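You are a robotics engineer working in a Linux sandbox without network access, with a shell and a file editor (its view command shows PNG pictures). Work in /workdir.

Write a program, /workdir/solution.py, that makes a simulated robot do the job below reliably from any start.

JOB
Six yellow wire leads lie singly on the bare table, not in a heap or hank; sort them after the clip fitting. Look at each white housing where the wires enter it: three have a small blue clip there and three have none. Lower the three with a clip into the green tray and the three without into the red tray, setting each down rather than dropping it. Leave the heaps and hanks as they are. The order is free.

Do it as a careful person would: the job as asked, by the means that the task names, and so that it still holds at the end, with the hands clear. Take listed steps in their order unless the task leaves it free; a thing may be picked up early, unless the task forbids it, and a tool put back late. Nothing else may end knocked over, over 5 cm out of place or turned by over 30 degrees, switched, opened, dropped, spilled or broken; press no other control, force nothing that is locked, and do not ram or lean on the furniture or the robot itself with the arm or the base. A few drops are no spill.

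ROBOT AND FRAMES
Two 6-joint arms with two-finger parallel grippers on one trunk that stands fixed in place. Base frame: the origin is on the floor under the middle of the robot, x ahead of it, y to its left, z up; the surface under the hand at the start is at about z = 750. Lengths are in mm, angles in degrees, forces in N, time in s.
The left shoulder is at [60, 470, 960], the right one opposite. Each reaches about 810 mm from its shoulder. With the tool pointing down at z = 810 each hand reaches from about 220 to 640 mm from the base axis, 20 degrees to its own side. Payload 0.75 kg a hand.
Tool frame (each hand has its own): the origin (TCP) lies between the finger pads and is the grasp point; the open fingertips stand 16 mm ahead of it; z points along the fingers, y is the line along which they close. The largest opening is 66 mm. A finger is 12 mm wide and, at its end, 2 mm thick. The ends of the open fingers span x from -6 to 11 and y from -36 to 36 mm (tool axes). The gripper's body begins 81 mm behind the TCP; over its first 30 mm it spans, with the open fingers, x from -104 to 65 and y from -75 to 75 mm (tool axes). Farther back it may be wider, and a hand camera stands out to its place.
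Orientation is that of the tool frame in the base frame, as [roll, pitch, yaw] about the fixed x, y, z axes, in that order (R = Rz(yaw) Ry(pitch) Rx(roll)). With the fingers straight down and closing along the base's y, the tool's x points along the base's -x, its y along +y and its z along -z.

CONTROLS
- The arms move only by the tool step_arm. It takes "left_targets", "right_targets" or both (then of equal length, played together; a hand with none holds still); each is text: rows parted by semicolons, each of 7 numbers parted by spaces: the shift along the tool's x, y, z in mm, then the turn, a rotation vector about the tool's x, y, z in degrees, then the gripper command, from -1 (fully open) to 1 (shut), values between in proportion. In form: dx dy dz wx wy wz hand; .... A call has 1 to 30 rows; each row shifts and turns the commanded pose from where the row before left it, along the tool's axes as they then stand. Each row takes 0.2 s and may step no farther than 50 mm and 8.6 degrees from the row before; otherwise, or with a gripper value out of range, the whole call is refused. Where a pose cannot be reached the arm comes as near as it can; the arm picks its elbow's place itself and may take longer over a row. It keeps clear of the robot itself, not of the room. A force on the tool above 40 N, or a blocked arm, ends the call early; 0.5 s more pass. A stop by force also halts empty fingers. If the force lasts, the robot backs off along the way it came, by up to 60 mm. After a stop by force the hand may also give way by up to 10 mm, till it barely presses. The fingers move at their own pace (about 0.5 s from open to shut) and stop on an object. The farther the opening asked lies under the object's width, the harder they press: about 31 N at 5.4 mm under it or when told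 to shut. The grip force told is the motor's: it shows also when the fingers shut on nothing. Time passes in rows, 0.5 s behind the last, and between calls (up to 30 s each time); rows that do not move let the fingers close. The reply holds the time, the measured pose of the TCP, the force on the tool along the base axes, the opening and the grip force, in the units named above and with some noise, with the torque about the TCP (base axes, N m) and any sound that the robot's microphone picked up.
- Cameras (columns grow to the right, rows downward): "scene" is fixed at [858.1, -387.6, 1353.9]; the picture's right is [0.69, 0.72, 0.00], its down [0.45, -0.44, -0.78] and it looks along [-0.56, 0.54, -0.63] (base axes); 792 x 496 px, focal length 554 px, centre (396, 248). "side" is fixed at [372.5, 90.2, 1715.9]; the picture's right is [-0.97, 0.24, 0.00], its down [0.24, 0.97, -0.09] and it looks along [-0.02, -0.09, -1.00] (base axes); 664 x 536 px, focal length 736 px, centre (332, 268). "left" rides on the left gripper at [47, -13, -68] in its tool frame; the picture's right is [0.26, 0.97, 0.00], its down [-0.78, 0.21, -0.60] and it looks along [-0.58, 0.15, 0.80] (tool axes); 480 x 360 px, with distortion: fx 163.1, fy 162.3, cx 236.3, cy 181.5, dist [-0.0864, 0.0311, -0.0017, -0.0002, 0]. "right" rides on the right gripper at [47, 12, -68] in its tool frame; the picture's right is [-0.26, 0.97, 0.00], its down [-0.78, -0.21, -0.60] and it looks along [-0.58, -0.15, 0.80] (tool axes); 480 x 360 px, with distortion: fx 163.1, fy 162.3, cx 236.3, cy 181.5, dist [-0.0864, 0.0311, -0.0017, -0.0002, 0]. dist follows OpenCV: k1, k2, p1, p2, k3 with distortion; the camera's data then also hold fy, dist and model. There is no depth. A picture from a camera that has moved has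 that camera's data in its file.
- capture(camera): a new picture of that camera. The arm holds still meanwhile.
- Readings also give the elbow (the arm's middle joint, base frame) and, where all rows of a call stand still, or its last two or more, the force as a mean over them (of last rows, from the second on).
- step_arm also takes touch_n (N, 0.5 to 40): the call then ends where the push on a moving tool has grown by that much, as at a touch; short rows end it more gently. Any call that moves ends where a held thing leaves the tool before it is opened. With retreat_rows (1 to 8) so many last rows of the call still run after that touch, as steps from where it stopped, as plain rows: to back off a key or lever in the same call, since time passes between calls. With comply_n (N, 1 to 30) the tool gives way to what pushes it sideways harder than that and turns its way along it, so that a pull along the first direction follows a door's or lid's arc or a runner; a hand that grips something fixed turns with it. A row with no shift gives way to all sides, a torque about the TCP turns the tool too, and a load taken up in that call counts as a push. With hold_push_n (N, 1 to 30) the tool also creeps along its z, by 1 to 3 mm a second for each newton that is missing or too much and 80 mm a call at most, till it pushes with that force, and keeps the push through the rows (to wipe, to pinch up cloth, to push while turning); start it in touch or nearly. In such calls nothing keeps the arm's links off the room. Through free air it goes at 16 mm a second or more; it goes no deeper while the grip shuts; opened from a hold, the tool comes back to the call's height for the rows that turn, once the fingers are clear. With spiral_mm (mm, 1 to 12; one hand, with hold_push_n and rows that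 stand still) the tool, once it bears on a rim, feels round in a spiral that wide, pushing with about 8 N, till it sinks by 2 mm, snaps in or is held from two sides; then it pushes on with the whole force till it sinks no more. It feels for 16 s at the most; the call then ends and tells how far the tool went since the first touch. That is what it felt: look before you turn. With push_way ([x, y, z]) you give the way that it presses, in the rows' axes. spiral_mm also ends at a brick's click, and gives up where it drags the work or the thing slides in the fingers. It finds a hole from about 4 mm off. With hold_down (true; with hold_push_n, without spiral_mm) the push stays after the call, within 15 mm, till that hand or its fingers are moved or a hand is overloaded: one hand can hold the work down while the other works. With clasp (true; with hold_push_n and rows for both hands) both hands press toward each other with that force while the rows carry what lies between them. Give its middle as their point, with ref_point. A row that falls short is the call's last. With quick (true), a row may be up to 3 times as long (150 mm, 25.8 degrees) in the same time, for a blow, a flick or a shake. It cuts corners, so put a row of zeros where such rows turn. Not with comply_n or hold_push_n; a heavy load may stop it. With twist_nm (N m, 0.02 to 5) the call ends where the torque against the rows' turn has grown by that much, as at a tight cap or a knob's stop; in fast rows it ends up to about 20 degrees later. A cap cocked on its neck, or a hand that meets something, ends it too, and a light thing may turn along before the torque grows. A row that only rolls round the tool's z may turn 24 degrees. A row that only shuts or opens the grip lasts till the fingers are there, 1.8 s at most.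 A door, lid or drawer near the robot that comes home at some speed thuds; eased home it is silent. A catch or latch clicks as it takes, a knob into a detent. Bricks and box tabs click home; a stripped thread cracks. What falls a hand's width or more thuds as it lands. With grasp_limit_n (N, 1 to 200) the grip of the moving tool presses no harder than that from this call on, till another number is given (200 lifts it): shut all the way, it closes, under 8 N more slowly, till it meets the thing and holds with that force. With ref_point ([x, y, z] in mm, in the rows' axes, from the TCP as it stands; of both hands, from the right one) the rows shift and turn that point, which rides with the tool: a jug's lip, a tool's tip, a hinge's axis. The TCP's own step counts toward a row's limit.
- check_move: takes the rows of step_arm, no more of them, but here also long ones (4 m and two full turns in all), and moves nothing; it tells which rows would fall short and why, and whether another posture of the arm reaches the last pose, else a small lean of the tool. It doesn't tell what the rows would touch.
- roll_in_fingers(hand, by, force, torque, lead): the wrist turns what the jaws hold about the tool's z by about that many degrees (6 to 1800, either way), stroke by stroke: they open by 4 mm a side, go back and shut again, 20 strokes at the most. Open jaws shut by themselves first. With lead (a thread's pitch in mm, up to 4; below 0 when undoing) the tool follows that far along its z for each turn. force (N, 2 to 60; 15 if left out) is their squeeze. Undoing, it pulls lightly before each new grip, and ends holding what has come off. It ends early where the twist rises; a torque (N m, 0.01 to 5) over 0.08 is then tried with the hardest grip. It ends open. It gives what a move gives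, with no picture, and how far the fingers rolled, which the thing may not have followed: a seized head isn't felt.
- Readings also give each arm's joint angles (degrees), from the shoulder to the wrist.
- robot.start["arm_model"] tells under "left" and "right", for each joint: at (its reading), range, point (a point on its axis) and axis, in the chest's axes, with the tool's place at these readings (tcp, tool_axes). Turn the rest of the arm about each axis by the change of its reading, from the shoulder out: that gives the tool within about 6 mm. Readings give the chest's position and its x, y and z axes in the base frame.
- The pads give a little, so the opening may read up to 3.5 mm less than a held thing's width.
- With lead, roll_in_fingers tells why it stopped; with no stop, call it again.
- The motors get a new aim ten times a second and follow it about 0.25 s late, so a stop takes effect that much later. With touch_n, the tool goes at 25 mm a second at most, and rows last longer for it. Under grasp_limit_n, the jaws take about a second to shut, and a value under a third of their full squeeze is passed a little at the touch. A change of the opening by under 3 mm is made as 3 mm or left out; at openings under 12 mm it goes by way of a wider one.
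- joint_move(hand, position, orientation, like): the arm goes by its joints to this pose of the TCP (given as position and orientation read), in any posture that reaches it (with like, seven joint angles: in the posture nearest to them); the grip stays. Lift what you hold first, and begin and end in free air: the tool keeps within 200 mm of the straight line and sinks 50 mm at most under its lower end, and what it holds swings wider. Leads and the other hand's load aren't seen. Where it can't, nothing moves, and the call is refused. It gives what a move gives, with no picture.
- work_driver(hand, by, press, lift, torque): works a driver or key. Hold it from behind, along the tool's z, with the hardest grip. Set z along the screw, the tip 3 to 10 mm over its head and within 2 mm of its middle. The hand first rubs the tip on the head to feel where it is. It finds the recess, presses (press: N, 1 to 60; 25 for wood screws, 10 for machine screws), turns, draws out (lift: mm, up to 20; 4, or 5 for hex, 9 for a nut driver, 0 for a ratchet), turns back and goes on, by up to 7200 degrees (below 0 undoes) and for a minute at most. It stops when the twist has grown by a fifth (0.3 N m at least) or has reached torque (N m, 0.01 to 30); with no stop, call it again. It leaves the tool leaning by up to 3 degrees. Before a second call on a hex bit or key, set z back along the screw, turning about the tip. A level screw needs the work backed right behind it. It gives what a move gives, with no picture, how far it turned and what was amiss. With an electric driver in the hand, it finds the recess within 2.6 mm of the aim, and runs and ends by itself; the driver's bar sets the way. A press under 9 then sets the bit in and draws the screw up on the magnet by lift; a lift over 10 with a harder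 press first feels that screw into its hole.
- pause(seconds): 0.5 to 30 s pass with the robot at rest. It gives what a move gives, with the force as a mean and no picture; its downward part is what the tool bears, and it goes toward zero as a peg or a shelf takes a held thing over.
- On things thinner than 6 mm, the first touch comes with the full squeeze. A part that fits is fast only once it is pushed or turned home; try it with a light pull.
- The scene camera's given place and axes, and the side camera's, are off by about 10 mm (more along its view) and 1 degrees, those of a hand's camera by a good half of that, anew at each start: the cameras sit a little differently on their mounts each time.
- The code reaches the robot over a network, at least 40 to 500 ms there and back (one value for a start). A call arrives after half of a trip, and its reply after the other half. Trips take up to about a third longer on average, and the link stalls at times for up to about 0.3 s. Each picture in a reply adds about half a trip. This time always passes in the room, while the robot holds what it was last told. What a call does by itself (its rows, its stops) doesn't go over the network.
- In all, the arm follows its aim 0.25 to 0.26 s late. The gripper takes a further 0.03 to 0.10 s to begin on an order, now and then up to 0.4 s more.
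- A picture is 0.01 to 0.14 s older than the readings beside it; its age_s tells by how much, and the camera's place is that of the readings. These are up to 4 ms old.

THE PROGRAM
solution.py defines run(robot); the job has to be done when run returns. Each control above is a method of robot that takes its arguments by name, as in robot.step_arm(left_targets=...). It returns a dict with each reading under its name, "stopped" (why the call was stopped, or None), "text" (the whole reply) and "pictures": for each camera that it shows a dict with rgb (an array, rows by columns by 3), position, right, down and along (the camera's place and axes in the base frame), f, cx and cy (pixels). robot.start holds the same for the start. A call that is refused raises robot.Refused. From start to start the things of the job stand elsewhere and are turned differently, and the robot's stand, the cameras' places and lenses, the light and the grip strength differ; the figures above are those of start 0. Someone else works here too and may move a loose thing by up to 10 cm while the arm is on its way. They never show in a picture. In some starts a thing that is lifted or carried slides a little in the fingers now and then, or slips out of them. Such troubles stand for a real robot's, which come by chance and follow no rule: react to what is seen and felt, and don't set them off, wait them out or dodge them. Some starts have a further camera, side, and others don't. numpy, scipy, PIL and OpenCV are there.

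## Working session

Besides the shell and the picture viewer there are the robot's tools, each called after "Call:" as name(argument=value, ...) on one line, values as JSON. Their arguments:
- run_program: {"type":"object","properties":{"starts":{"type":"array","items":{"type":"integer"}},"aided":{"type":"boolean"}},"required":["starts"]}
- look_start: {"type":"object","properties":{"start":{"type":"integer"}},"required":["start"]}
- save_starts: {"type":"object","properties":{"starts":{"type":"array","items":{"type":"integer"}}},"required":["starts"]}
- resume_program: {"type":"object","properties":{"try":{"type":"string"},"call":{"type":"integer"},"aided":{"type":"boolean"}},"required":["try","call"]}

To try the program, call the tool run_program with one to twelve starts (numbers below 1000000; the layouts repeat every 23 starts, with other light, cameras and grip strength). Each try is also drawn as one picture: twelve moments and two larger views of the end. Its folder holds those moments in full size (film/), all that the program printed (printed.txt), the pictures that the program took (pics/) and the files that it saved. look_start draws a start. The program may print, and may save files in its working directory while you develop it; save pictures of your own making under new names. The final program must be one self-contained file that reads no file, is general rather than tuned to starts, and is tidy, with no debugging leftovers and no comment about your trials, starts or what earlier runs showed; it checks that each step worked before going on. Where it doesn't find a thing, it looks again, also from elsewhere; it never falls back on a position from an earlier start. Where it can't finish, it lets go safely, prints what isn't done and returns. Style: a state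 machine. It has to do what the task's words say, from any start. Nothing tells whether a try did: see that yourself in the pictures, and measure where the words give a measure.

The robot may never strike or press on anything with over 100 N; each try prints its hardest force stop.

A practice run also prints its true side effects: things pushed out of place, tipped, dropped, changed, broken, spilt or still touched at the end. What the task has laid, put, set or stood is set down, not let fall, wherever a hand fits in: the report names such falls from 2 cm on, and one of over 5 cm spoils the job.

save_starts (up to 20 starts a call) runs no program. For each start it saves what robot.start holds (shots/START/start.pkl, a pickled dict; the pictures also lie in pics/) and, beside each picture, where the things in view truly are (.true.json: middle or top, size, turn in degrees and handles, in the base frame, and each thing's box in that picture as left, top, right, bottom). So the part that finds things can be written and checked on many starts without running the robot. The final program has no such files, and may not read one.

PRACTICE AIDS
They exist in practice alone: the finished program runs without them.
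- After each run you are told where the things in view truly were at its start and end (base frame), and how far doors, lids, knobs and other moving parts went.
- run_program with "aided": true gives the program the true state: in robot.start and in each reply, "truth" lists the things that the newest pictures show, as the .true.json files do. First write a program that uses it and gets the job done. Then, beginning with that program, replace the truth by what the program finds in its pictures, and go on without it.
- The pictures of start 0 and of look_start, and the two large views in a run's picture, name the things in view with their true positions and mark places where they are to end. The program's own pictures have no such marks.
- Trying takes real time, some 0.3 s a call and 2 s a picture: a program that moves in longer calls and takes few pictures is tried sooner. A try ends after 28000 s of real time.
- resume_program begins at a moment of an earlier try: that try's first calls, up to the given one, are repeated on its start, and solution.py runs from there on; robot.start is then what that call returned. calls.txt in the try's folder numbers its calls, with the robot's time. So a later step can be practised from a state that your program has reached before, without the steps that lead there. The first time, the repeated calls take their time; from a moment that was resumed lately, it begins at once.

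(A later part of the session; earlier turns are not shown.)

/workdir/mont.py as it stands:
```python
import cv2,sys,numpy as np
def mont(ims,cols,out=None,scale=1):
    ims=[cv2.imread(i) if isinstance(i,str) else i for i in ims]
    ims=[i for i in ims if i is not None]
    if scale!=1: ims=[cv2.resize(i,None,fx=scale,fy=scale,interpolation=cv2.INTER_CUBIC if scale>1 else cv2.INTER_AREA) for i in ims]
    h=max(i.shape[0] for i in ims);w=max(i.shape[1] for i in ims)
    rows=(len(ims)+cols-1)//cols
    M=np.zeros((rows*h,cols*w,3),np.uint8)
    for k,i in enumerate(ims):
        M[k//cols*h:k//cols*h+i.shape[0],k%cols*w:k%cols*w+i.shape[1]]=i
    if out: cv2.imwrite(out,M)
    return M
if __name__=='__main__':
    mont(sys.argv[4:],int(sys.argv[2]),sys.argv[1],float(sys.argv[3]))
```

View /workdir/v/a.png

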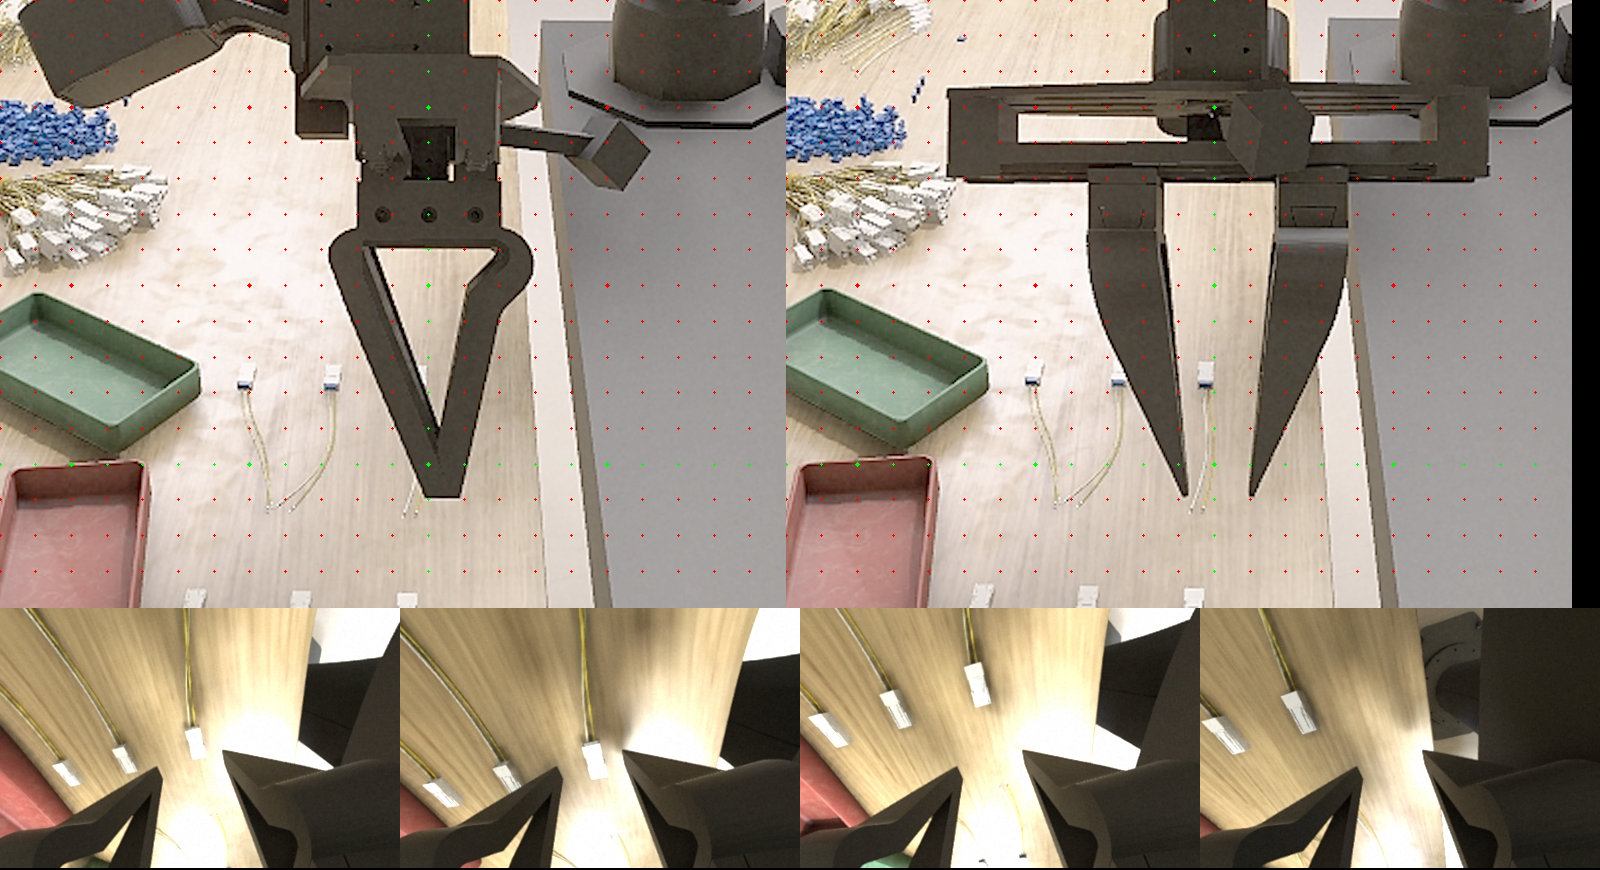

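```bash
cd /workdir && mkdir -p parts && cat > parts/a_geom.py <<'E'
import copy

import cv2
import numpy as np
from scipy import ndimage
from scipy.optimize import least_squares

TABLE = 750.0
TIP = np.array([3.0, 0.0, 16.0])


# ---------------------------------------------------------------- geometry

def wrap(angle, period=360.0):
    return (angle + period / 2) % period - period / 2


def heading(vector):
    return float(np.degrees(np.arctan2(vector[1], vector[0])))


def shift(x=0.0, y=0.0, z=0.0):
    frame = np.eye(4)
    frame[:3, 3] = x, y, z
    return frame


def turn(x=0.0, y=0.0, z=0.0):
    """The frame turned by a rotation vector."""
    frame = np.eye(4)
    frame[:3, :3] = cv2.Rodrigues(np.radians([x, y, z]))[0]
    return frame


def turn_vector(frame):
    return np.degrees(cv2.Rodrigues(frame[:3, :3])[0].ravel())


def inverse(frame):
    return np.linalg.inv(frame)


def apply(frame, points):
    return np.asarray(points, float) @ frame[:3, :3].T + frame[:3, 3]


def lying(x, y, yaw, z=TABLE):
    """The frame of something that lies level."""
    return shift(x, y, z) @ turn(z=yaw)


def apart(a, b):
    """The level distance between two frames."""
    return float(np.linalg.norm(a[:2, 3] - b[:2, 3]))


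def lean_and_yaw(tool):
    """Splits a tool frame's turn into its lean from straight down and its yaw."""
    axis = np.cross([0, 0, -1], tool[:3, 2])
    size = np.linalg.norm(axis)
    lean = axis * np.degrees(np.arctan2(size, -tool[2, 2])) / max(size, 1e-9)
    return lean, heading((turn(*-lean) @ tool)[:3, 0])


def fingers_at(frame, pitch=0.0):
    """The tool frame that has its fingertips at a frame's origin and points down its z."""
    return frame @ turn(y=pitch) @ turn(x=180) @ shift(*-TIP)
E
cat > parts/arm0.py <<'E'


class Blocked(Exception):
    pass

class Arm:
    JOINTS = [0, 1, 3, 4, 5, 6]

    def __init__(self, robot, side):
        self.robot, self.side = robot, side
        self.sign = 1 if side == "left" else -1
        model = robot.start["arm_model"][side]
        chest = shift(*robot.start["chest position"])
        chest[:3, :3] = np.transpose(robot.start["chest axes"])
        self.home = np.array(model["at"])[self.JOINTS]
        self.range = np.array(model["range"])[self.JOINTS]
        self.points = apply(chest, model["point"])[self.JOINTS]
        axes = np.array(model["axis"])[self.JOINTS] @ chest[:3, :3].T
        self.axes = axes / np.linalg.norm(axes, axis=1, keepdims=True)
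        tool = shift(*model["tcp"])
        tool[:3, :3] = np.transpose(model["tool_axes"])
        self.home_tool = chest @ tool
        u, _, v = np.linalg.svd(self.home_tool[:3,:3]); self.home_tool[:3,:3]=u@v
        self.shoulder = self.points[1]
        self.wrist = apply(inverse(self.home_tool), self.points[4])
        self.stretch = 0.972 * (np.linalg.norm(self.points[2] - self.points[1]) + np.linalg.norm(self.points[4] - self.points[2]))
        self.zero = np.zeros(6)
        self.lag = np.array([[-0.1, -1.2, -0.5, -0.1, -0.2, -0.15], [0.1, 1.2, 0.5, 0.1, 0.2, 0.15]])
        self.read(robot.start)
        self.command = self.joints.copy()
        self.opening = 66.0

    def forward(self, joints, jacobian=None):
        frame, axes, points = np.eye(4), [], []
        for axis, point, angle in zip(self.axes, self.points, joints - self.home):
            axes.append(frame[:3, :3] @ axis)
            points.append(apply(frame, point))
            step = turn(*axis * angle)
            step[:3, 3] = point - step[:3, :3] @ point
            frame = frame @ step
        tool = frame @ self.home_tool
        if jacobian is not None:
            jacobian[:3] = np.radians(np.cross(axes, tool[:3, 3] - points)).T
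            jacobian[3:] = np.transpose(axes)
        return tool

    def twist(self, tool):
        bearing = heading(apply(tool, self.wrist) - self.shoulder)
        return bearing, wrap(lean_and_yaw(tool)[1] - bearing - 180)

    def solve(self, tool, seed=None):
        if seed is None:
            bearing, twist = self.twist(tool)
            seed = [-self.sign * bearing, 40, 70, 0, 70, self.sign * twist]
        joints, jacobian = np.array(seed, float), np.zeros((6, 6))
        for _ in range(30):
            now = self.forward(joints, jacobian)
            miss = np.r_[tool[:3, 3] - now[:3, 3], turn_vector(tool @ inverse(now))]
            if np.abs(miss).max() < 0.01:
                return joints
            step = np.linalg.solve(jacobian.T @ jacobian + 1e-4 * np.eye(6), jacobian.T @ miss)
            joints += step * min(1, 20 / np.abs(step).max())
        return None

    def reaches(self, tool, spare=0.0):
        if np.linalg.norm(apply(tool, self.wrist) - self.shoulder) > self.stretch - spare:
            return False
        joints = self.solve(tool)
        return joints is not None and bool(np.all((joints - self.zero > self.range[:, 0] + 3) & (joints - self.zero < self.range[:, 1] - 3)))

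    def read(self, reply):
        roll, pitch, yaw = reply[self.side + "_orientation"]
        tool = shift(*reply[self.side + "_position"]) @ turn(z=yaw) @ turn(y=pitch) @ turn(x=roll)
        coarse = np.array(reply[self.side + "_joint angles"], float)[self.JOINTS]
        self.joints = coarse
        self.fine = tool
        self.width = reply[self.side + "_grip_width"]

    @property
    def tool(self):
        return self.forward(self.joints + self.zero)

    def path(self, start, goal, pace):
        ends = [np.r_[apply(t, TIP), lean_and_yaw(t)[0], sum(self.twist(t)) + 180] for t in (start, goal)]
        way = ends[1] - ends[0]
        count = int(max(np.linalg.norm(way[:3]) / pace, np.linalg.norm(way[3:]) / 7)) + 1
        for part in np.arange(1, count + 1) / count:
            v = ends[0] + part * way
            yield fingers_at(shift(*v[:3]) @ turn(*v[3:6]) @ turn(z=v[6]))

    def move(self, *goals, pace=30, opening=None):
        if opening is not None:
            self.opening = opening
        joints, start = self.joints + self.zero, self.tool
        lead_by = self.command - self.joints
        run = np.zeros(6)
        commands = []
        for goal in goals:
            for tool in self.path(start, goal, pace):
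                new = self.solve(tool, joints)
                if new is None:
                    raise Blocked("out of reach")
                step, joints = new - joints, new
                run = np.clip(run + step, -1, 1)
                edge = np.where(step > 0, self.lag[1], self.lag[0])
                lead_by = lead_by + (edge - lead_by) * np.minimum(np.abs(step) / 0.3, 1)
                commands.append(joints - self.zero + lead_by)
            start = goal
        self.send(commands)
        seen = self.command - self.joints
        for row, ran in enumerate((run < -0.9, run > 0.9)):
            self.lag[row, ran] += 0.5 * (seen - self.lag[row])[ran]
        DBG.append((self.side, goal, self.tool, run, seen, self.fine))

    def send(self, commands):
        rows, last = [], self.forward(self.command)
        for command in commands:
            step = inverse(last) @ self.forward(command)
            parts = int(max(np.linalg.norm(step[:3, 3]) / 48, np.linalg.norm(turn_vector(step)) / 8.4)) + 1
            for between in np.linspace(self.command, command, parts + 1)[1:]:
                tool = self.forward(between)
                step, last = inverse(last) @ tool, tool
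                rows.append(" ".join("%.3f" % v for v in (*step[:3, 3], *turn_vector(step), 1 - self.opening / 33)))
            self.command = command
        for first in range(0, len(rows), 30):
            reply = self.robot.step_arm(**{self.side + "_targets": ";".join(rows[first:first + 30])})
            self.read(reply)
            if reply["stopped"]:
                self.command = self.joints.copy()
                raise Blocked(reply["stopped"])

    def within_reach(self, tool, pivot):
        out = pivot[:2] - self.shoulder[:2]
        axis = np.array([out[1], -out[0], 0]) / np.linalg.norm(out)
        for lean in range(0, 46, 3):
            leaned = shift(*pivot) @ turn(*axis * lean) @ shift(*-pivot) @ tool
            if self.reaches(leaned, 8):
                return leaned
        return None
E
cat > parts/rec.py <<'E'

import pickle
LOG=[];DBG=[]
class Rec:
    def __init__(s,robot):
        s._r=robot; s.start=robot.start; s.Refused=robot.Refused; LOG.append(('start',{},robot.start))
    def __getattr__(s,n):
        f=getattr(s._r,n)
        def g(**k):
            r=f(**k); LOG.append((n,k,r)); return r
        return g
E
cat parts/a_geom.py parts/arm0.py parts/rec.py > solution.py; cat >> solution.py <<'E'
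def run(robot):
    try: exp(Rec(robot))
    finally: pickle.dump((LOG,DBG),open('log.pkl','wb'))
def exp(robot):
    T=robot.start['truth']
    L=np.array(sorted(t['centre'] for t in T if 'finished' in t['name'])); m=L.mean(0)
    A={s:Arm(robot,s) for s in ('right','left')}
    def park(a): a.move(fingers_at(lying(300,a.sign*340,180,990)),opening=66,pace=40)
    park(A['left'])
    def look(a,P,yaw,h,ahead,pitch=0,opening=66):
        P=np.r_[P[:2],TABLE]
        a.move(a.within_reach(fingers_at(lying(P[0],P[1],yaw)@turn(y=pitch)@shift(ahead,0,h)),P),opening=opening); robot.capture(camera=a.side)
    for s,a in A.items():
        G=L[(L[:,1]-m[1])*a.sign>0]; tr=np.array([t['centre'] for t in T if t['name']==('pass tray' if s=='left' else 'rework tray')][0])
        c=(G.mean(0)+tr)/2
        look(a,c,180,190,20,20)
        look(a,c,-135,220,-30)
        look(a,c,-90,170,-40)
        look(a,c,-70,100,-50,-10)
        for P in G[::-1]:
            look(a,P,-90,130,30)
            look(a,P,-90,25,0,opening=40)
            a.move(shift(z=50)@a.tool)
        a.move(shift(z=100)@a.tool)
        park(a)
    robot.capture(camera='scene')
E
```

```text
(no output)
```

Call:
run_program(starts=[1,4,5,16,21,8], aided=true)

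```text
start 1: the program ran to its end; ended at 59 s after 52 calls; force stops 0; side effects: none; picture: runs/008_start1/film.png
truly, at the start (base frame, mm): finished wire lead middle [400.0, 132.0, 754.0], turned 0.0 degrees; pass tray middle [518.0, 126.0, 763.0], turned 34.0 degrees; finished wire lead middle [400.0, -88.0, 754.0], turned 0.0 degrees; rework tray middle [475.0, -72.0, 763.0], turned 83.0 degrees; finished wire lead middle [340.0, 132.0, 754.0], turned 0.0 degrees; finished wire lead middle [340.0, -88.0, 754.0], turned 0.0 degrees; finished wire lead middle [280.0, 132.0, 754.0], turned 0.0 degrees; finished wire lead middle [280.0, -88.0, 754.0], turned 0.0 degrees; checker test key middle [588.0, -35.0, 794.0], slid to -0.0 (shut 0.0, open 3.0); checker power switch middle [588.0, 3.0, 791.0], turned to -12.0 degrees (shut -12.0, open 12.0); parts scale tare button middle [489.0, -314.0, 769.0], slid to -0.0 (shut 0.0, open 2.0)
truly, at the end (base frame, mm): finished wire lead middle [400.0, 132.0, 754.0], turned 0.0 degrees; pass tray middle [518.0, 126.0, 763.0], turned 34.0 degrees; finished wire lead middle [400.0, -88.0, 754.0], turned 0.0 degrees; rework tray middle [475.0, -72.0, 763.0], turned 83.0 degrees; finished wire lead middle [340.0, 132.0, 754.0], turned 0.0 degrees; finished wire lead middle [340.0, -88.0, 754.0], turned 0.0 degrees; finished wire lead middle [280.0, 132.0, 754.0], turned 0.0 degrees; finished wire lead middle [280.0, -88.0, 754.0], turned 0.0 degrees; parts scale tare button middle [489.0, -314.0, 769.0], slid to -0.0 (shut 0.0, open 2.0); retainer clip middle [280.0, 122.0, 755.0], turned 0.0 degrees; retainer clip middle [340.0, 122.0, 755.0], turned 0.0 degrees; retainer clip middle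 [400.0, 122.0, 755.0], turned 0.0 degrees; flexible wire lead middle [575.0, 310.0, 783.0], turned 122.0 degrees; banded lead hank middle [611.0, 342.0, 769.0], turned -90.0 degrees; parts scale middle [575.0, -259.0, 759.0], turned -90.0 degrees; flexible wire lead middle [601.0, 310.0, 775.0], turned 135.0 degrees
truly, parts that move: checker test key slides from 0 (shut) to 3 (open) mm: -0 at the start, -0 to -0 on the way, -0 at the end; checker power switch turns from -12 (shut) to 12 (open) degrees: -12 at the start, -12 to -12 on the way, -12 at the end; parts scale tare button slides from 0 (shut) to 2 (open) mm: -0 at the start, -0 to -0 on the way, -0 at the end

start 4: the program ran to its end; ended at 51 s after 52 calls; force stops 0; side effects: none; picture: runs/008_start4/film.png
truly, at the start (base frame, mm): finished wire lead middle [350.0, 132.0, 754.0], turned 0.0 degrees; pass tray middle [481.0, 141.0, 763.0], turned 169.0 degrees; finished wire lead middle [350.0, -88.0, 754.0], turned 0.0 degrees; rework tray middle [420.0, -61.0, 763.0], turned -97.0 degrees; finished wire lead middle [290.0, 132.0, 754.0], turned 0.0 degrees; finished wire lead middle [290.0, -88.0, 754.0], turned 0.0 degrees; finished wire lead middle [230.0, 132.0, 754.0], turned 0.0 degrees; finished wire lead middle [230.0, -88.0, 754.0], turned 0.0 degrees; checker power switch middle [538.0, 3.0, 791.0], turned to -12.0 degrees (shut -12.0, open 12.0); flexible wire lead middle [525.0, 310.0, 783.0], turned 122.0 degrees; checker test key middle [538.0, -35.0, 794.0], slid to -0.0 (shut 0.0, open 3.0); flexible wire lead middle [551.0, 310.0, 775.0], turned 135.0 degrees; banded lead hank middle [561.0, 342.0, 769.0], turned -90.0 degrees; clip checker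 middle [565.0, -35.0, 778.0], turned -90.0 degrees; parts scale tare button middle [439.0, -314.0, 769.0], slid to -0.0 (shut 0.0, open 2.0); parts scale middle [525.0, -259.0, 759.0], turned -90.0 degrees
truly, at the end (base frame, mm): finished wire lead middle [350.0, 132.0, 754.0], turned 0.0 degrees; pass tray middle [481.0, 141.0, 763.0], turned 169.0 degrees; finished wire lead middle [350.0, -88.0, 754.0], turned 0.0 degrees; rework tray middle [420.0, -61.0, 763.0], turned -97.0 degrees; finished wire lead middle [290.0, 132.0, 754.0], turned 0.0 degrees; finished wire lead middle [290.0, -88.0, 754.0], turned 0.0 degrees; finished wire lead middle [230.0, 132.0, 754.0], turned 0.0 degrees; finished wire lead middle [230.0, -88.0, 754.0], turned 0.0 degrees; parts scale tare button middle [439.0, -314.0, 769.0], slid to -0.0 (shut 0.0, open 2.0); flexible wire lead middle [525.0, 310.0, 783.0], turned 122.0 degrees; banded lead hank middle [561.0, 342.0, 769.0], turned -90.0 degrees; retainer clip middle [290.0, 122.0, 755.0], turned 0.0 degrees; retainer clip middle [350.0, 122.0, 755.0], turned 0.0 degrees; flexible wire lead middle [551.0, 310.0, 775.0], turned 135.0 degrees; retainer clip middle [230.0, 122.0, 755.0], turned 0.0 degrees; parts scale middle [525.0, -259.0, 759.0], turned -90.0 degrees
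truly, parts that move: checker power switch turns from -12 (shut) to 12 (open) degrees: -12 at the start, -12 to -12 on the way, -12 at the end; checker test key slides from 0 (shut) to 3 (open) mm: -0 at the start, -0 to -0 on the way, -0 at the end; parts scale tare button slides from 0 (shut) to 2 (open) mm: -0 at the start, -0 to -0 on the way, -0 at the end

start 5: the program ran to its end; ended at 67 s after 52 calls; force stops 0; side effects: none; picture: runs/008_start5/film.png
truly, at the start (base frame, mm): finished wire lead middle [450.0, 182.0, 754.0], turned 0.0 degrees; pass tray middle [598.0, 155.0, 763.0], turned 177.0 degrees; finished wire lead middle [450.0, -38.0, 754.0], turned 0.0 degrees; rework tray middle [538.0, -4.0, 763.0], turned -87.0 degrees; finished wire lead middle [390.0, 182.0, 754.0], turned 0.0 degrees; finished wire lead middle [390.0, -38.0, 754.0], turned 0.0 degrees; finished wire lead middle [330.0, 182.0, 754.0], turned 0.0 degrees; finished wire lead middle [330.0, -38.0, 754.0], turned 0.0 degrees; checker power switch middle [638.0, 53.0, 791.0], turned to -12.0 degrees (shut -12.0, open 12.0); checker test key middle [638.0, 15.0, 794.0], slid to -0.0 (shut 0.0, open 3.0)
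truly, at the end (base frame, mm): finished wire lead middle [450.0, 182.0, 754.0], turned 0.0 degrees; pass tray middle [598.0, 155.0, 763.0], turned 177.0 degrees; finished wire lead middle [450.0, -38.0, 754.0], turned 0.0 degrees; rework tray middle [507.0, 5.0, 763.0], turned -87.0 degrees; finished wire lead middle [390.0, 182.0, 754.0], turned 0.0 degrees; finished wire lead middle [390.0, -38.0, 754.0], turned 0.0 degrees; finished wire lead middle [330.0, 182.0, 754.0], turned 0.0 degrees; finished wire lead middle [330.0, -38.0, 754.0], turned 0.0 degrees; retainer clip middle [330.0, 172.0, 755.0], turned 0.0 degrees; retainer clip middle [390.0, 172.0, 755.0], turned 0.0 degrees; retainer clip middle [450.0, 172.0, 755.0], turned 0.0 degrees; parts scale tare button middle [539.0, -264.0, 769.0], slid to -0.0 (shut 0.0, open 2.0); flexible wire lead middle [625.0, 359.0, 783.0], turned 122.0 degrees; banded lead hank middle [661.0, 392.0, 769.0], turned -90.0 degrees; flexible wire lead middle [651.0, 360.0, 775.0], turned 135.0 degrees; parts scale middle [625.0, -209.0, 759.0], turned -90.0 degrees
truly, parts that move: checker power switch turns from -12 (shut) to 12 (open) degrees: -12 at the start, -12 to -12 on the way, -12 at the end; checker test key slides from 0 (shut) to 3 (open) mm: -0 at the start, -0 to -0 on the way, -0 at the end; parts scale tare button slides from 0 (shut) to 2 (open) mm: -0 at the start, -0 to -0 on the way, -0 at the end

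start 16: the program ran to its end; ended at 57 s after 52 calls; force stops 0; side effects: none; picture: runs/008_start16/film.png
truly, at the start (base frame, mm): finished wire lead middle [350.0, 82.0, 754.0], turned 0.0 degrees; pass tray middle [512.0, 91.0, 763.0], turned 180.0 degrees; finished wire lead middle [350.0, -138.0, 754.0], turned 0.0 degrees; rework tray middle [453.0, -127.0, 763.0], turned -90.0 degrees; finished wire lead middle [290.0, 82.0, 754.0], turned 0.0 degrees; finished wire lead middle [290.0, -138.0, 754.0], turned 0.0 degrees; finished wire lead middle [230.0, 82.0, 754.0], turned 0.0 degrees; finished wire lead middle [230.0, -138.0, 754.0], turned 0.0 degrees; checker power switch middle [538.0, -47.0, 791.0], turned to -12.0 degrees (shut -12.0, open 12.0); flexible wire lead middle [525.0, 260.0, 783.0], turned 122.0 degrees; checker test key middle [538.0, -85.0, 794.0], slid to -0.0 (shut 0.0, open 3.0); flexible wire lead middle [551.0, 260.0, 775.0], turned 135.0 degrees; banded lead hank middle [561.0, 292.0, 769.0], turned -90.0 degrees; clip checker middle [565.0, -85.0, 778.0], turned -90.0 degrees; parts scale tare button middle [439.0, -364.0, 769.0], slid to -0.0 (shut 0.0, open 2.0); parts scale middle [525.0, -309.0, 759.0], turned -90.0 degrees
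truly, at the end (base frame, mm): finished wire lead middle [350.0, 82.0, 754.0], turned 0.0 degrees; pass tray middle [512.0, 91.0, 763.0], turned 180.0 degrees; finished wire lead middle [350.0, -138.0, 754.0], turned 0.0 degrees; rework tray middle [453.0, -127.0, 763.0], turned -90.0 degrees; finished wire lead middle [290.0, 82.0, 754.0], turned 0.0 degrees; finished wire lead middle [290.0, -138.0, 754.0], turned 0.0 degrees; finished wire lead middle [230.0, 82.0, 754.0], turned 0.0 degrees; finished wire lead middle [230.0, -138.0, 754.0], turned 0.0 degrees; parts scale tare button middle [439.0, -364.0, 769.0], slid to -0.0 (shut 0.0, open 2.0); flexible wire lead middle [525.0, 260.0, 783.0], turned 122.0 degrees; banded lead hank middle [561.0, 292.0, 769.0], turned -90.0 degrees; parts scale middle [525.0, -309.0, 759.0], turned -90.0 degrees; flexible wire lead middle [551.0, 260.0, 775.0], turned 135.0 degrees; retainer clip middle [290.0, 72.0, 755.0], turned 0.0 degrees; retainer clip middle [350.0, 72.0, 755.0], turned 0.0 degrees; retainer clip middle [230.0, 72.0, 755.0], turned 0.0 degrees
truly, parts that move: checker power switch turns from -12 (shut) to 12 (open) degrees: -12 at the start, -12 to -12 on the way, -12 at the end; checker test key slides from 0 (shut) to 3 (open) mm: -0 at the start, -0 to -0 on the way, -0 at the end; parts scale tare button slides from 0 (shut) to 2 (open) mm: -0 at the start, -0 to -0 on the way, -0 at the end

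start 21: the program ran to its end; ended at 54 s after 52 calls; force stops 0; side effects: none; picture: runs/008_start21/film.png
truly, at the start (base frame, mm): finished wire lead middle [450.0, 182.0, 754.0], turned 0.0 degrees; pass tray middle [568.0, 209.0, 763.0], turned -152.0 degrees; finished wire lead middle [450.0, -38.0, 754.0], turned 0.0 degrees; rework tray middle [553.0, -27.0, 763.0], turned -90.0 degrees; finished wire lead middle [390.0, 182.0, 754.0], turned 0.0 degrees; finished wire lead middle [390.0, -38.0, 754.0], turned 0.0 degrees; finished wire lead middle [330.0, 182.0, 754.0], turned 0.0 degrees; finished wire lead middle [330.0, -38.0, 754.0], turned 0.0 degrees; flexible wire lead middle [625.0, 359.0, 783.0], turned 122.0 degrees; checker power switch middle [638.0, 53.0, 791.0], turned to -12.0 degrees (shut -12.0, open 12.0); flexible wire lead middle [651.0, 360.0, 775.0], turned 135.0 degrees; banded lead hank middle [661.0, 392.0, 769.0], turned -90.0 degrees; checker test key middle [638.0, 15.0, 794.0], slid to -0.0 (shut 0.0, open 3.0); parts scale tare button middle [539.0, -264.0, 769.0], slid to -0.0 (shut 0.0, open 2.0); clip checker middle [665.0, 15.0, 778.0], turned -90.0 degrees
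truly, at the end (base frame, mm): finished wire lead middle [450.0, 182.0, 754.0], turned 0.0 degrees; pass tray middle [568.0, 209.0, 763.0], turned -152.0 degrees; finished wire lead middle [450.0, -38.0, 754.0], turned 0.0 degrees; rework tray middle [553.0, -27.0, 763.0], turned -90.0 degrees; finished wire lead middle [390.0, 182.0, 754.0], turned 0.0 degrees; finished wire lead middle [390.0, -38.0, 754.0], turned 0.0 degrees; finished wire lead middle [330.0, 182.0, 754.0], turned 0.0 degrees; finished wire lead middle [330.0, -38.0, 754.0], turned 0.0 degrees; retainer clip middle [330.0, 172.0, 755.0], turned 0.0 degrees; retainer clip middle [390.0, 172.0, 755.0], turned 0.0 degrees; retainer clip middle [450.0, 172.0, 755.0], turned 0.0 degrees; parts scale tare button middle [539.0, -264.0, 769.0], slid to -0.0 (shut 0.0, open 2.0); flexible wire lead middle [625.0, 359.0, 783.0], turned 122.0 degrees; banded lead hank middle [661.0, 392.0, 769.0], turned -90.0 degrees; flexible wire lead middle [651.0, 360.0, 775.0], turned 135.0 degrees; parts scale middle [625.0, -209.0, 759.0], turned -90.0 degrees
truly, parts that move: checker power switch turns from -12 (shut) to 12 (open) degrees: -12 at the start, -12 to -12 on the way, -12 at the end; checker test key slides from 0 (shut) to 3 (open) mm: -0 at the start, -0 to -0 on the way, -0 at the end; parts scale tare button slides from 0 (shut) to 2 (open) mm: -0 at the start, -0 to -0 on the way, -0 at the end

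start 8: the program ran to its end; ended at 63 s after 52 calls; force stops 0; side effects: none; picture: runs/008_start8/film.png
truly, at the start (base frame, mm): finished wire lead middle [450.0, 132.0, 754.0], turned 0.0 degrees; pass tray middle [524.0, 136.0, 763.0], turned -81.0 degrees; finished wire lead middle [450.0, -88.0, 754.0], turned 0.0 degrees; rework tray middle [553.0, -77.0, 763.0], turned -90.0 degrees; finished wire lead middle [390.0, 132.0, 754.0], turned 0.0 degrees; finished wire lead middle [390.0, -88.0, 754.0], turned 0.0 degrees; finished wire lead middle [330.0, 132.0, 754.0], turned 0.0 degrees; finished wire lead middle [330.0, -88.0, 754.0], turned 0.0 degrees; flexible wire lead middle [625.0, 310.0, 783.0], turned 122.0 degrees; banded lead hank middle [661.0, 342.0, 769.0], turned -90.0 degrees; flexible wire lead middle [651.0, 310.0, 775.0], turned 135.0 degrees; checker power switch middle [638.0, 3.0, 791.0], turned to -12.0 degrees (shut -12.0, open 12.0); checker test key middle [638.0, -35.0, 794.0], slid to -0.0 (shut 0.0, open 3.0); clip checker middle [665.0, -35.0, 778.0], turned -90.0 degrees
truly, at the end (base frame, mm): finished wire lead middle [450.0, 132.0, 754.0], turned 0.0 degrees; pass tray middle [524.0, 136.0, 763.0], turned -81.0 degrees; finished wire lead middle [450.0, -88.0, 754.0], turned 0.0 degrees; rework tray middle [553.0, -77.0, 763.0], turned -90.0 degrees; finished wire lead middle [390.0, 132.0, 754.0], turned 0.0 degrees; finished wire lead middle [390.0, -88.0, 754.0], turned 0.0 degrees; finished wire lead middle [330.0, 132.0, 754.0], turned 0.0 degrees; finished wire lead middle [330.0, -88.0, 754.0], turned 0.0 degrees; retainer clip middle [330.0, 122.0, 755.0], turned 0.0 degrees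; parts scale tare button middle [539.0, -314.0, 769.0], slid to -0.0 (shut 0.0, open 2.0); retainer clip middle [390.0, 122.0, 755.0], turned 0.0 degrees; retainer clip middle [450.0, 122.0, 755.0], turned 0.0 degrees; flexible wire lead middle [625.0, 310.0, 783.0], turned 122.0 degrees; banded lead hank middle [661.0, 342.0, 769.0], turned -90.0 degrees; parts scale middle [625.0, -259.0, 759.0], turned -90.0 degrees; flexible wire lead middle [651.0, 310.0, 775.0], turned 135.0 degrees
truly, parts that move: checker power switch turns from -12 (shut) to 12 (open) degrees: -12 at the start, -12 to -12 on the way, -12 at the end; checker test key slides from 0 (shut) to 3 (open) mm: -0 at the start, -0 to -0 on the way, -0 at the end; parts scale tare button slides from 0 (shut) to 2 (open) mm: -0 at the start, -0 to -0 on the way, -0 at the end
```

```bash
cd /workdir && python3 - <<'E'
import pickle,glob,sys
sys.path.insert(0,'parts')
from a_geom import *
from mont import mont
np.set_printoptions(precision=1,suppress=True,linewidth=200,floatmode='fixed',sign=' ')
E=[];ims=[]
for d in sorted(glob.glob('runs/008*')):
    L,D=pickle.load(open(d+'/log.pkl','rb'))
    E.append([np.r_[apply(t,TIP)-apply(g,TIP),turn_vector(t@inverse(g)),seen[[1,2,4]],f[:3,3]-t[:3,3]] for s,g,t,run,seen,f in D])
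    a=[list(r['pictures'].values())[0]['rgb'][...,::-1] for n,k,r in L if n=='capture']
    if d[-2:] in('t5',): ims+=a[0:4]
    if d[-2:] in('21',): ims+=a[10:14]
    if d[-2:] in('t4',): ims+=[a[4],a[9],a[14],a[19]]
    if d[-2:]=='t5':
        for i,(n,k,r) in enumerate(L):
            c=[t['centre'] for t in r['truth'] if 'rework' in t['name']]
            if c and c[0][0]!=538: print('moved at call',i,n,r.get('clock'));break
E=np.array(E)
for i in range(E.shape[1]): print(i,E[:,i].mean(0)[:9],'sd',E[:,i].std(0)[:3])
print(E[...,9:].std((0,1)))
mont(ims,4,'v/a.png',.85)
E
```

```text
moved at call 12 step_arm 15.8
0 [-0.8 -1.6  1.4 -0.4 -0.1 -0.1 -0.9  0.5 -0.1] sd [ 0.9  0.7  0.7]
1 [-1.7 -0.9 -3.7 -0.4  0.6 -0.0  0.9  0.5 -0.5] sd [ 1.4  0.5  1.4]
2 [-0.5  0.1 -4.1 -0.3  0.3 -0.2  0.7 -0.7  0.3] sd [ 0.8  0.9  1.1]
3 [ 0.6 -0.3 -2.5 -0.2  0.2 -0.2  0.5  0.4 -0.2] sd [ 1.0  0.6  1.4]
4 [-0.2 -0.4 -1.1 -0.1  0.2 -0.0  0.7 -0.4  0.0] sd [ 1.2  0.8  1.4]
5 [-0.6  0.9 -4.9 -0.2  0.3  0.1 -1.2  0.3 -0.0] sd [ 1.6  1.3  2.6]
6 [-0.2  0.1  0.2 -0.0  0.2 -0.1  0.6 -0.0 -0.7] sd [ 1.1  1.1  1.3]
7 [-1.1 -0.0 -3.9 -0.4  0.3  0.0 -2.0  0.0 -0.1] sd [ 0.7  0.6  2.4]
8 [ 0.9 -0.0  0.7  0.2 -0.1 -0.0 -1.6  0.6  0.1] sd [ 0.9  1.1  1.1]
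9 [-0.8 -0.1 -0.9 -0.2 -0.0  0.2  0.6 -0.3 -0.5] sd [ 1.6  1.3  2.3]
10 [-0.3  0.8 -0.9  0.0  0.0 -0.1 -1.8 -0.2  0.2] sd [ 0.7  0.8  1.0]
11 [ 1.3  0.3  1.2  0.3 -0.2  0.0 -1.5  0.6  0.2] sd [ 0.8  1.5  0.9]
12 [-0.2 -2.3  4.8  0.1 -0.1 -0.1  1.7 -0.8 -0.8] sd [ 0.5  2.1  7.2]
13 [-0.9 -0.2  5.6  0.2 -0.1 -0.0 -0.8 -0.5 -0.3] sd [ 0.8  2.0  6.8]
14 [-0.5  0.5  2.1 -0.0 -0.0  0.1 -1.2 -0.1 -0.5] sd [ 1.1  1.0  4.3]
15 [ 0.2 -0.4  4.6  0.8 -0.5  0.1 -0.5  0.8 -0.4] sd [ 3.6  0.5  4.0]
16 [-0.8  1.7 -4.3  0.4  0.6  0.1  0.9 -0.7 -0.2] sd [ 0.6  1.0  1.2]
17 [-0.2 -0.3 -3.6  0.1  0.3 -0.2  0.7 -0.7  0.3] sd [ 0.9  0.8  1.3]
18 [-0.1  0.7 -5.6  0.3  0.8  0.0 -1.8  0.6 -0.4] sd [ 0.4  1.0  1.0]
19 [-0.6 -0.5 -0.7  0.1  0.4  0.0 -1.7  0.8 -0.7] sd [ 1.3  0.6  0.5]
20 [-0.5  0.5 -2.2  0.1  0.1  0.1  0.8 -1.0  0.5] sd [ 1.0  0.8  0.4]
21 [-1.0  1.0 -2.4  0.2  0.2 -0.1  0.6  0.6 -0.5] sd [ 1.9  1.1  0.9]
22 [ 1.6 -0.1  0.6 -0.0 -0.1 -0.0 -1.7 -0.5  0.2] sd [ 0.8  0.7  1.7]
23 [ 0.2  1.1 -0.1  0.2  0.0  0.2 -1.6  0.2  0.1] sd [ 0.7  1.5  1.1]
24 [-1.0 -0.5  0.6  0.1 -0.1  0.0  0.8  0.5 -0.6] sd [ 1.1  1.6  1.3]
25 [ 1.7 -0.3  1.9 -0.2 -0.0 -0.1 -1.5 -0.3  0.0] sd [ 0.7  1.2  1.3]
26 [-0.0 -0.2  0.5 -0.0 -0.3  0.1 -1.4 -0.3  0.3] sd [ 0.9  1.4  0.7]
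27 [ 1.4 -1.2  5.5 -0.0 -0.2  0.0  1.3  1.0 -1.4] sd [ 0.7  2.1  8.2]
28 [ 1.2 -1.4  6.3 -0.2  0.0 -0.1 -1.0  0.3 -0.8] sd [ 1.3  2.4  7.8]
29 [ 0.4 -1.2  3.1 -0.0 -0.1  0.0 -1.3  0.6 -0.9] sd [ 1.6  2.6  3.6]
30 [ 0.7 -1.8  5.6 -0.8 -0.7 -0.0 -0.7  1.3 -0.7] sd [ 2.0  3.1  5.1]
[ 0.3  0.3  0.3]
```

View /workdir/v/a.png

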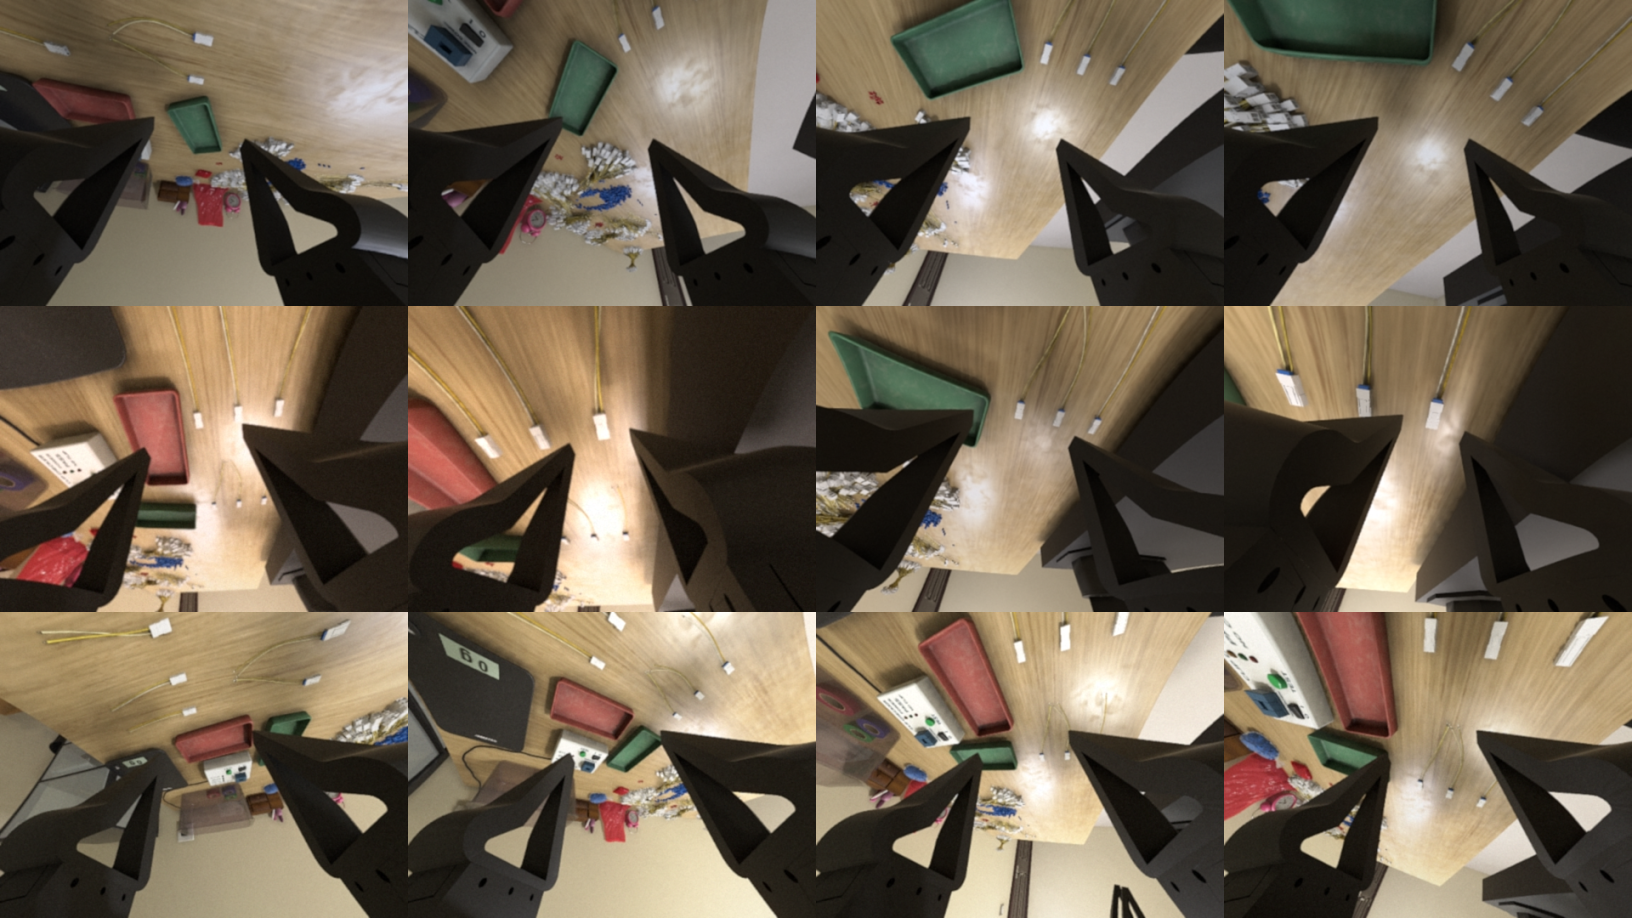

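```bash
cd /workdir && python3 - <<'E'
import pickle,glob,sys
sys.path.insert(0,'parts')
from a_geom import *
np.set_printoptions(precision=1,suppress=True,linewidth=200,floatmode='fixed',sign=' ')
for d in ('runs/008_start4','runs/008_start16'):
    L,D=pickle.load(open(d+'/log.pkl','rb'))
    for i in (12,27): print(apply(D[i][1],TIP),apply(D[i][2],TIP))
    print(set(l[:150] for n,k,r in L for l in r['text'].split('\n') if not l.startswith(('left_','right_','clock','chest')) and 'allow' not in l))
E
cat parts/a_geom.py parts/arm0.py parts/rec.py > solution.py; cat >> solution.py <<'E'
def run(robot):
    try: exp(Rec(robot))
    finally: pickle.dump((LOG,DBG),open('log.pkl','wb'))
def exp(robot):
    A={s:Arm(robot,s) for s in ('right','left')}
    def park(a): a.move(fingers_at(lying(300,a.sign*340,180,990)),opening=66,pace=40)
    park(A['left']); a=A['right']; f=open('out.txt','w')
    a.move(fingers_at(lying(280,-88,-90,850)),opening=30)
    for x,roll,yaw,w in ((230,0,-90,30),(230,0,-90,66),(230,5,-90,30),(230,10,-90,30),(230,15,-90,30),(230,20,-90,30),(240,0,-90,30),(250,0,-90,30),(260,0,-90,30),(270,0,-90,30),(210,15,-90,30),(210,25,-90,30),(230,0,180,30)):
        c=a.forward(a.command); rows=[]
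        for z in (850,745):
            t=fingers_at(shift(x,-88,z)@turn(y=roll)@turn(z=yaw)); s=inverse(c)@t; c=t
            rows.append(" ".join("%.3f" % v for v in (*s[:3, 3], *turn_vector(s), 1 - w / 33)))
        r=robot.check_move(right_targets=';'.join(rows))
        print(x,roll,yaw,w,{k:v for k,v in r.items() if k not in('truth','pictures','stopped')},file=f)
E
```

```text
[230.0 -88.0 775.0] [230.1 -93.3 790.5]
[ 230.0  132.0  775.0] [ 230.7  126.8  793.9]
{"right hand out of reach, approached as far as the arm can: row 4 (row 4: the arm would meet the robot's body; short by 16.0 mm and 0.0 degrees)", 'taken', "left hand out of reach, approached as far as the arm can: row 5 (row 5: the arm would meet the robot's body; short by 20.0 mm and 0.0 degrees)"}
[ 230.0 -138.0  775.0] [ 230.5 -140.7  788.9]
[ 230.0   82.0  775.0] [ 231.6   79.9  789.6]
{"left hand out of reach, approached as far as the arm can: row 5 (row 5: the arm would meet the robot's body; short by 15.0 mm and 0.0 degrees)", 'taken', "right hand out of reach, approached as far as the arm can: row 4 (row 4: the arm would meet the robot's body; short by 14.0 mm and 0.0 degrees)"}
```

Call:
run_program(starts=[4], aided=true)

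```text
start 4: the program ran to its end; ended at 6 s after 15 calls; force stops 0; side effects: none; picture: runs/009_start4/film.png
truly, at the start (base frame, mm): finished wire lead middle [350.0, 132.0, 754.0], turned 0.0 degrees; pass tray middle [481.0, 141.0, 763.0], turned 169.0 degrees; finished wire lead middle [350.0, -88.0, 754.0], turned 0.0 degrees; rework tray middle [420.0, -61.0, 763.0], turned -97.0 degrees; finished wire lead middle [290.0, 132.0, 754.0], turned 0.0 degrees; finished wire lead middle [290.0, -88.0, 754.0], turned 0.0 degrees; finished wire lead middle [230.0, 132.0, 754.0], turned 0.0 degrees; finished wire lead middle [230.0, -88.0, 754.0], turned 0.0 degrees; checker power switch middle [538.0, 3.0, 791.0], turned to -12.0 degrees (shut -12.0, open 12.0); flexible wire lead middle [525.0, 310.0, 783.0], turned 122.0 degrees; checker test key middle [538.0, -35.0, 794.0], slid to -0.0 (shut 0.0, open 3.0); flexible wire lead middle [551.0, 310.0, 775.0], turned 135.0 degrees; banded lead hank middle [561.0, 342.0, 769.0], turned -90.0 degrees; clip checker middle [565.0, -35.0, 778.0], turned -90.0 degrees; parts scale tare button middle [439.0, -314.0, 769.0], slid to -0.0 (shut 0.0, open 2.0); parts scale middle [525.0, -259.0, 759.0], turned -90.0 degrees
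truly, at the end (base frame, mm): finished wire lead middle [350.0, 132.0, 754.0], turned 0.0 degrees; pass tray middle [481.0, 141.0, 763.0], turned 169.0 degrees; finished wire lead middle [350.0, -88.0, 754.0], turned 0.0 degrees; rework tray middle [420.0, -61.0, 763.0], turned -97.0 degrees; finished wire lead middle [290.0, 132.0, 754.0], turned 0.0 degrees; finished wire lead middle [290.0, -88.0, 754.0], turned 0.0 degrees; finished wire lead middle [230.0, 132.0, 754.0], turned 0.0 degrees; finished wire lead middle [230.0, -88.0, 754.0], turned 0.0 degrees; checker test key middle [538.0, -35.0, 794.0], slid to -0.0 (shut 0.0, open 3.0); checker power switch middle [538.0, 3.0, 791.0], turned to -12.0 degrees (shut -12.0, open 12.0); parts scale tare button middle [439.0, -314.0, 769.0], slid to -0.0 (shut 0.0, open 2.0); clip checker middle [565.0, -35.0, 778.0], turned -90.0 degrees; flexible wire lead middle [525.0, 310.0, 783.0], turned 122.0 degrees; parts scale middle [525.0, -259.0, 759.0], turned -90.0 degrees; banded lead hank middle [561.0, 342.0, 769.0], turned -90.0 degrees; flexible wire lead middle [551.0, 310.0, 775.0], turned 135.0 degrees
truly, parts that move: checker power switch turns from -12 (shut) to 12 (open) degrees: -12 at the start, -12 to -12 on the way, -12 at the end; checker test key slides from 0 (shut) to 3 (open) mm: -0 at the start, -0 to -0 on the way, -0 at the end; parts scale tare button slides from 0 (shut) to 2 (open) mm: -0 at the start, -0 to -0 on the way, -0 at the end
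```

```bash
cd /workdir && cut -c1-420 $(ls -d runs/* | tail -1)/out.txt
```

```text
230 0 -90 30 {'text': 'every row is in reach', 'every row is in reach': ''}
230 0 -90 66 {'text': 'every row is in reach', 'every row is in reach': ''}
230 5 -90 30 {'text': 'every row is in reach', 'every row is in reach': ''}
230 10 -90 30 {'text': 'every row is in reach', 'every row is in reach': ''}
230 15 -90 30 {'text': 'every row is in reach', 'every row is in reach': ''}
230 20 -90 30 {'text': 'every row is in reach', 'every row is in reach': ''}
240 0 -90 30 {'text': 'every row is in reach', 'every row is in reach': ''}
250 0 -90 30 {'text': 'every row is in reach', 'every row is in reach': ''}
260 0 -90 30 {'text': 'every row is in reach', 'every row is in reach': ''}
270 0 -90 30 {'text': 'every row is in reach', 'every row is in reach': ''}
210 15 -90 30 {'text': 'every row is in reach', 'every row is in reach': ''}
210 25 -90 30 {'text': 'every row is in reach', 'every row is in reach': ''}
230 0 180 30 {'text': 'every row is in reach', 'every row is in reach': ''}
```

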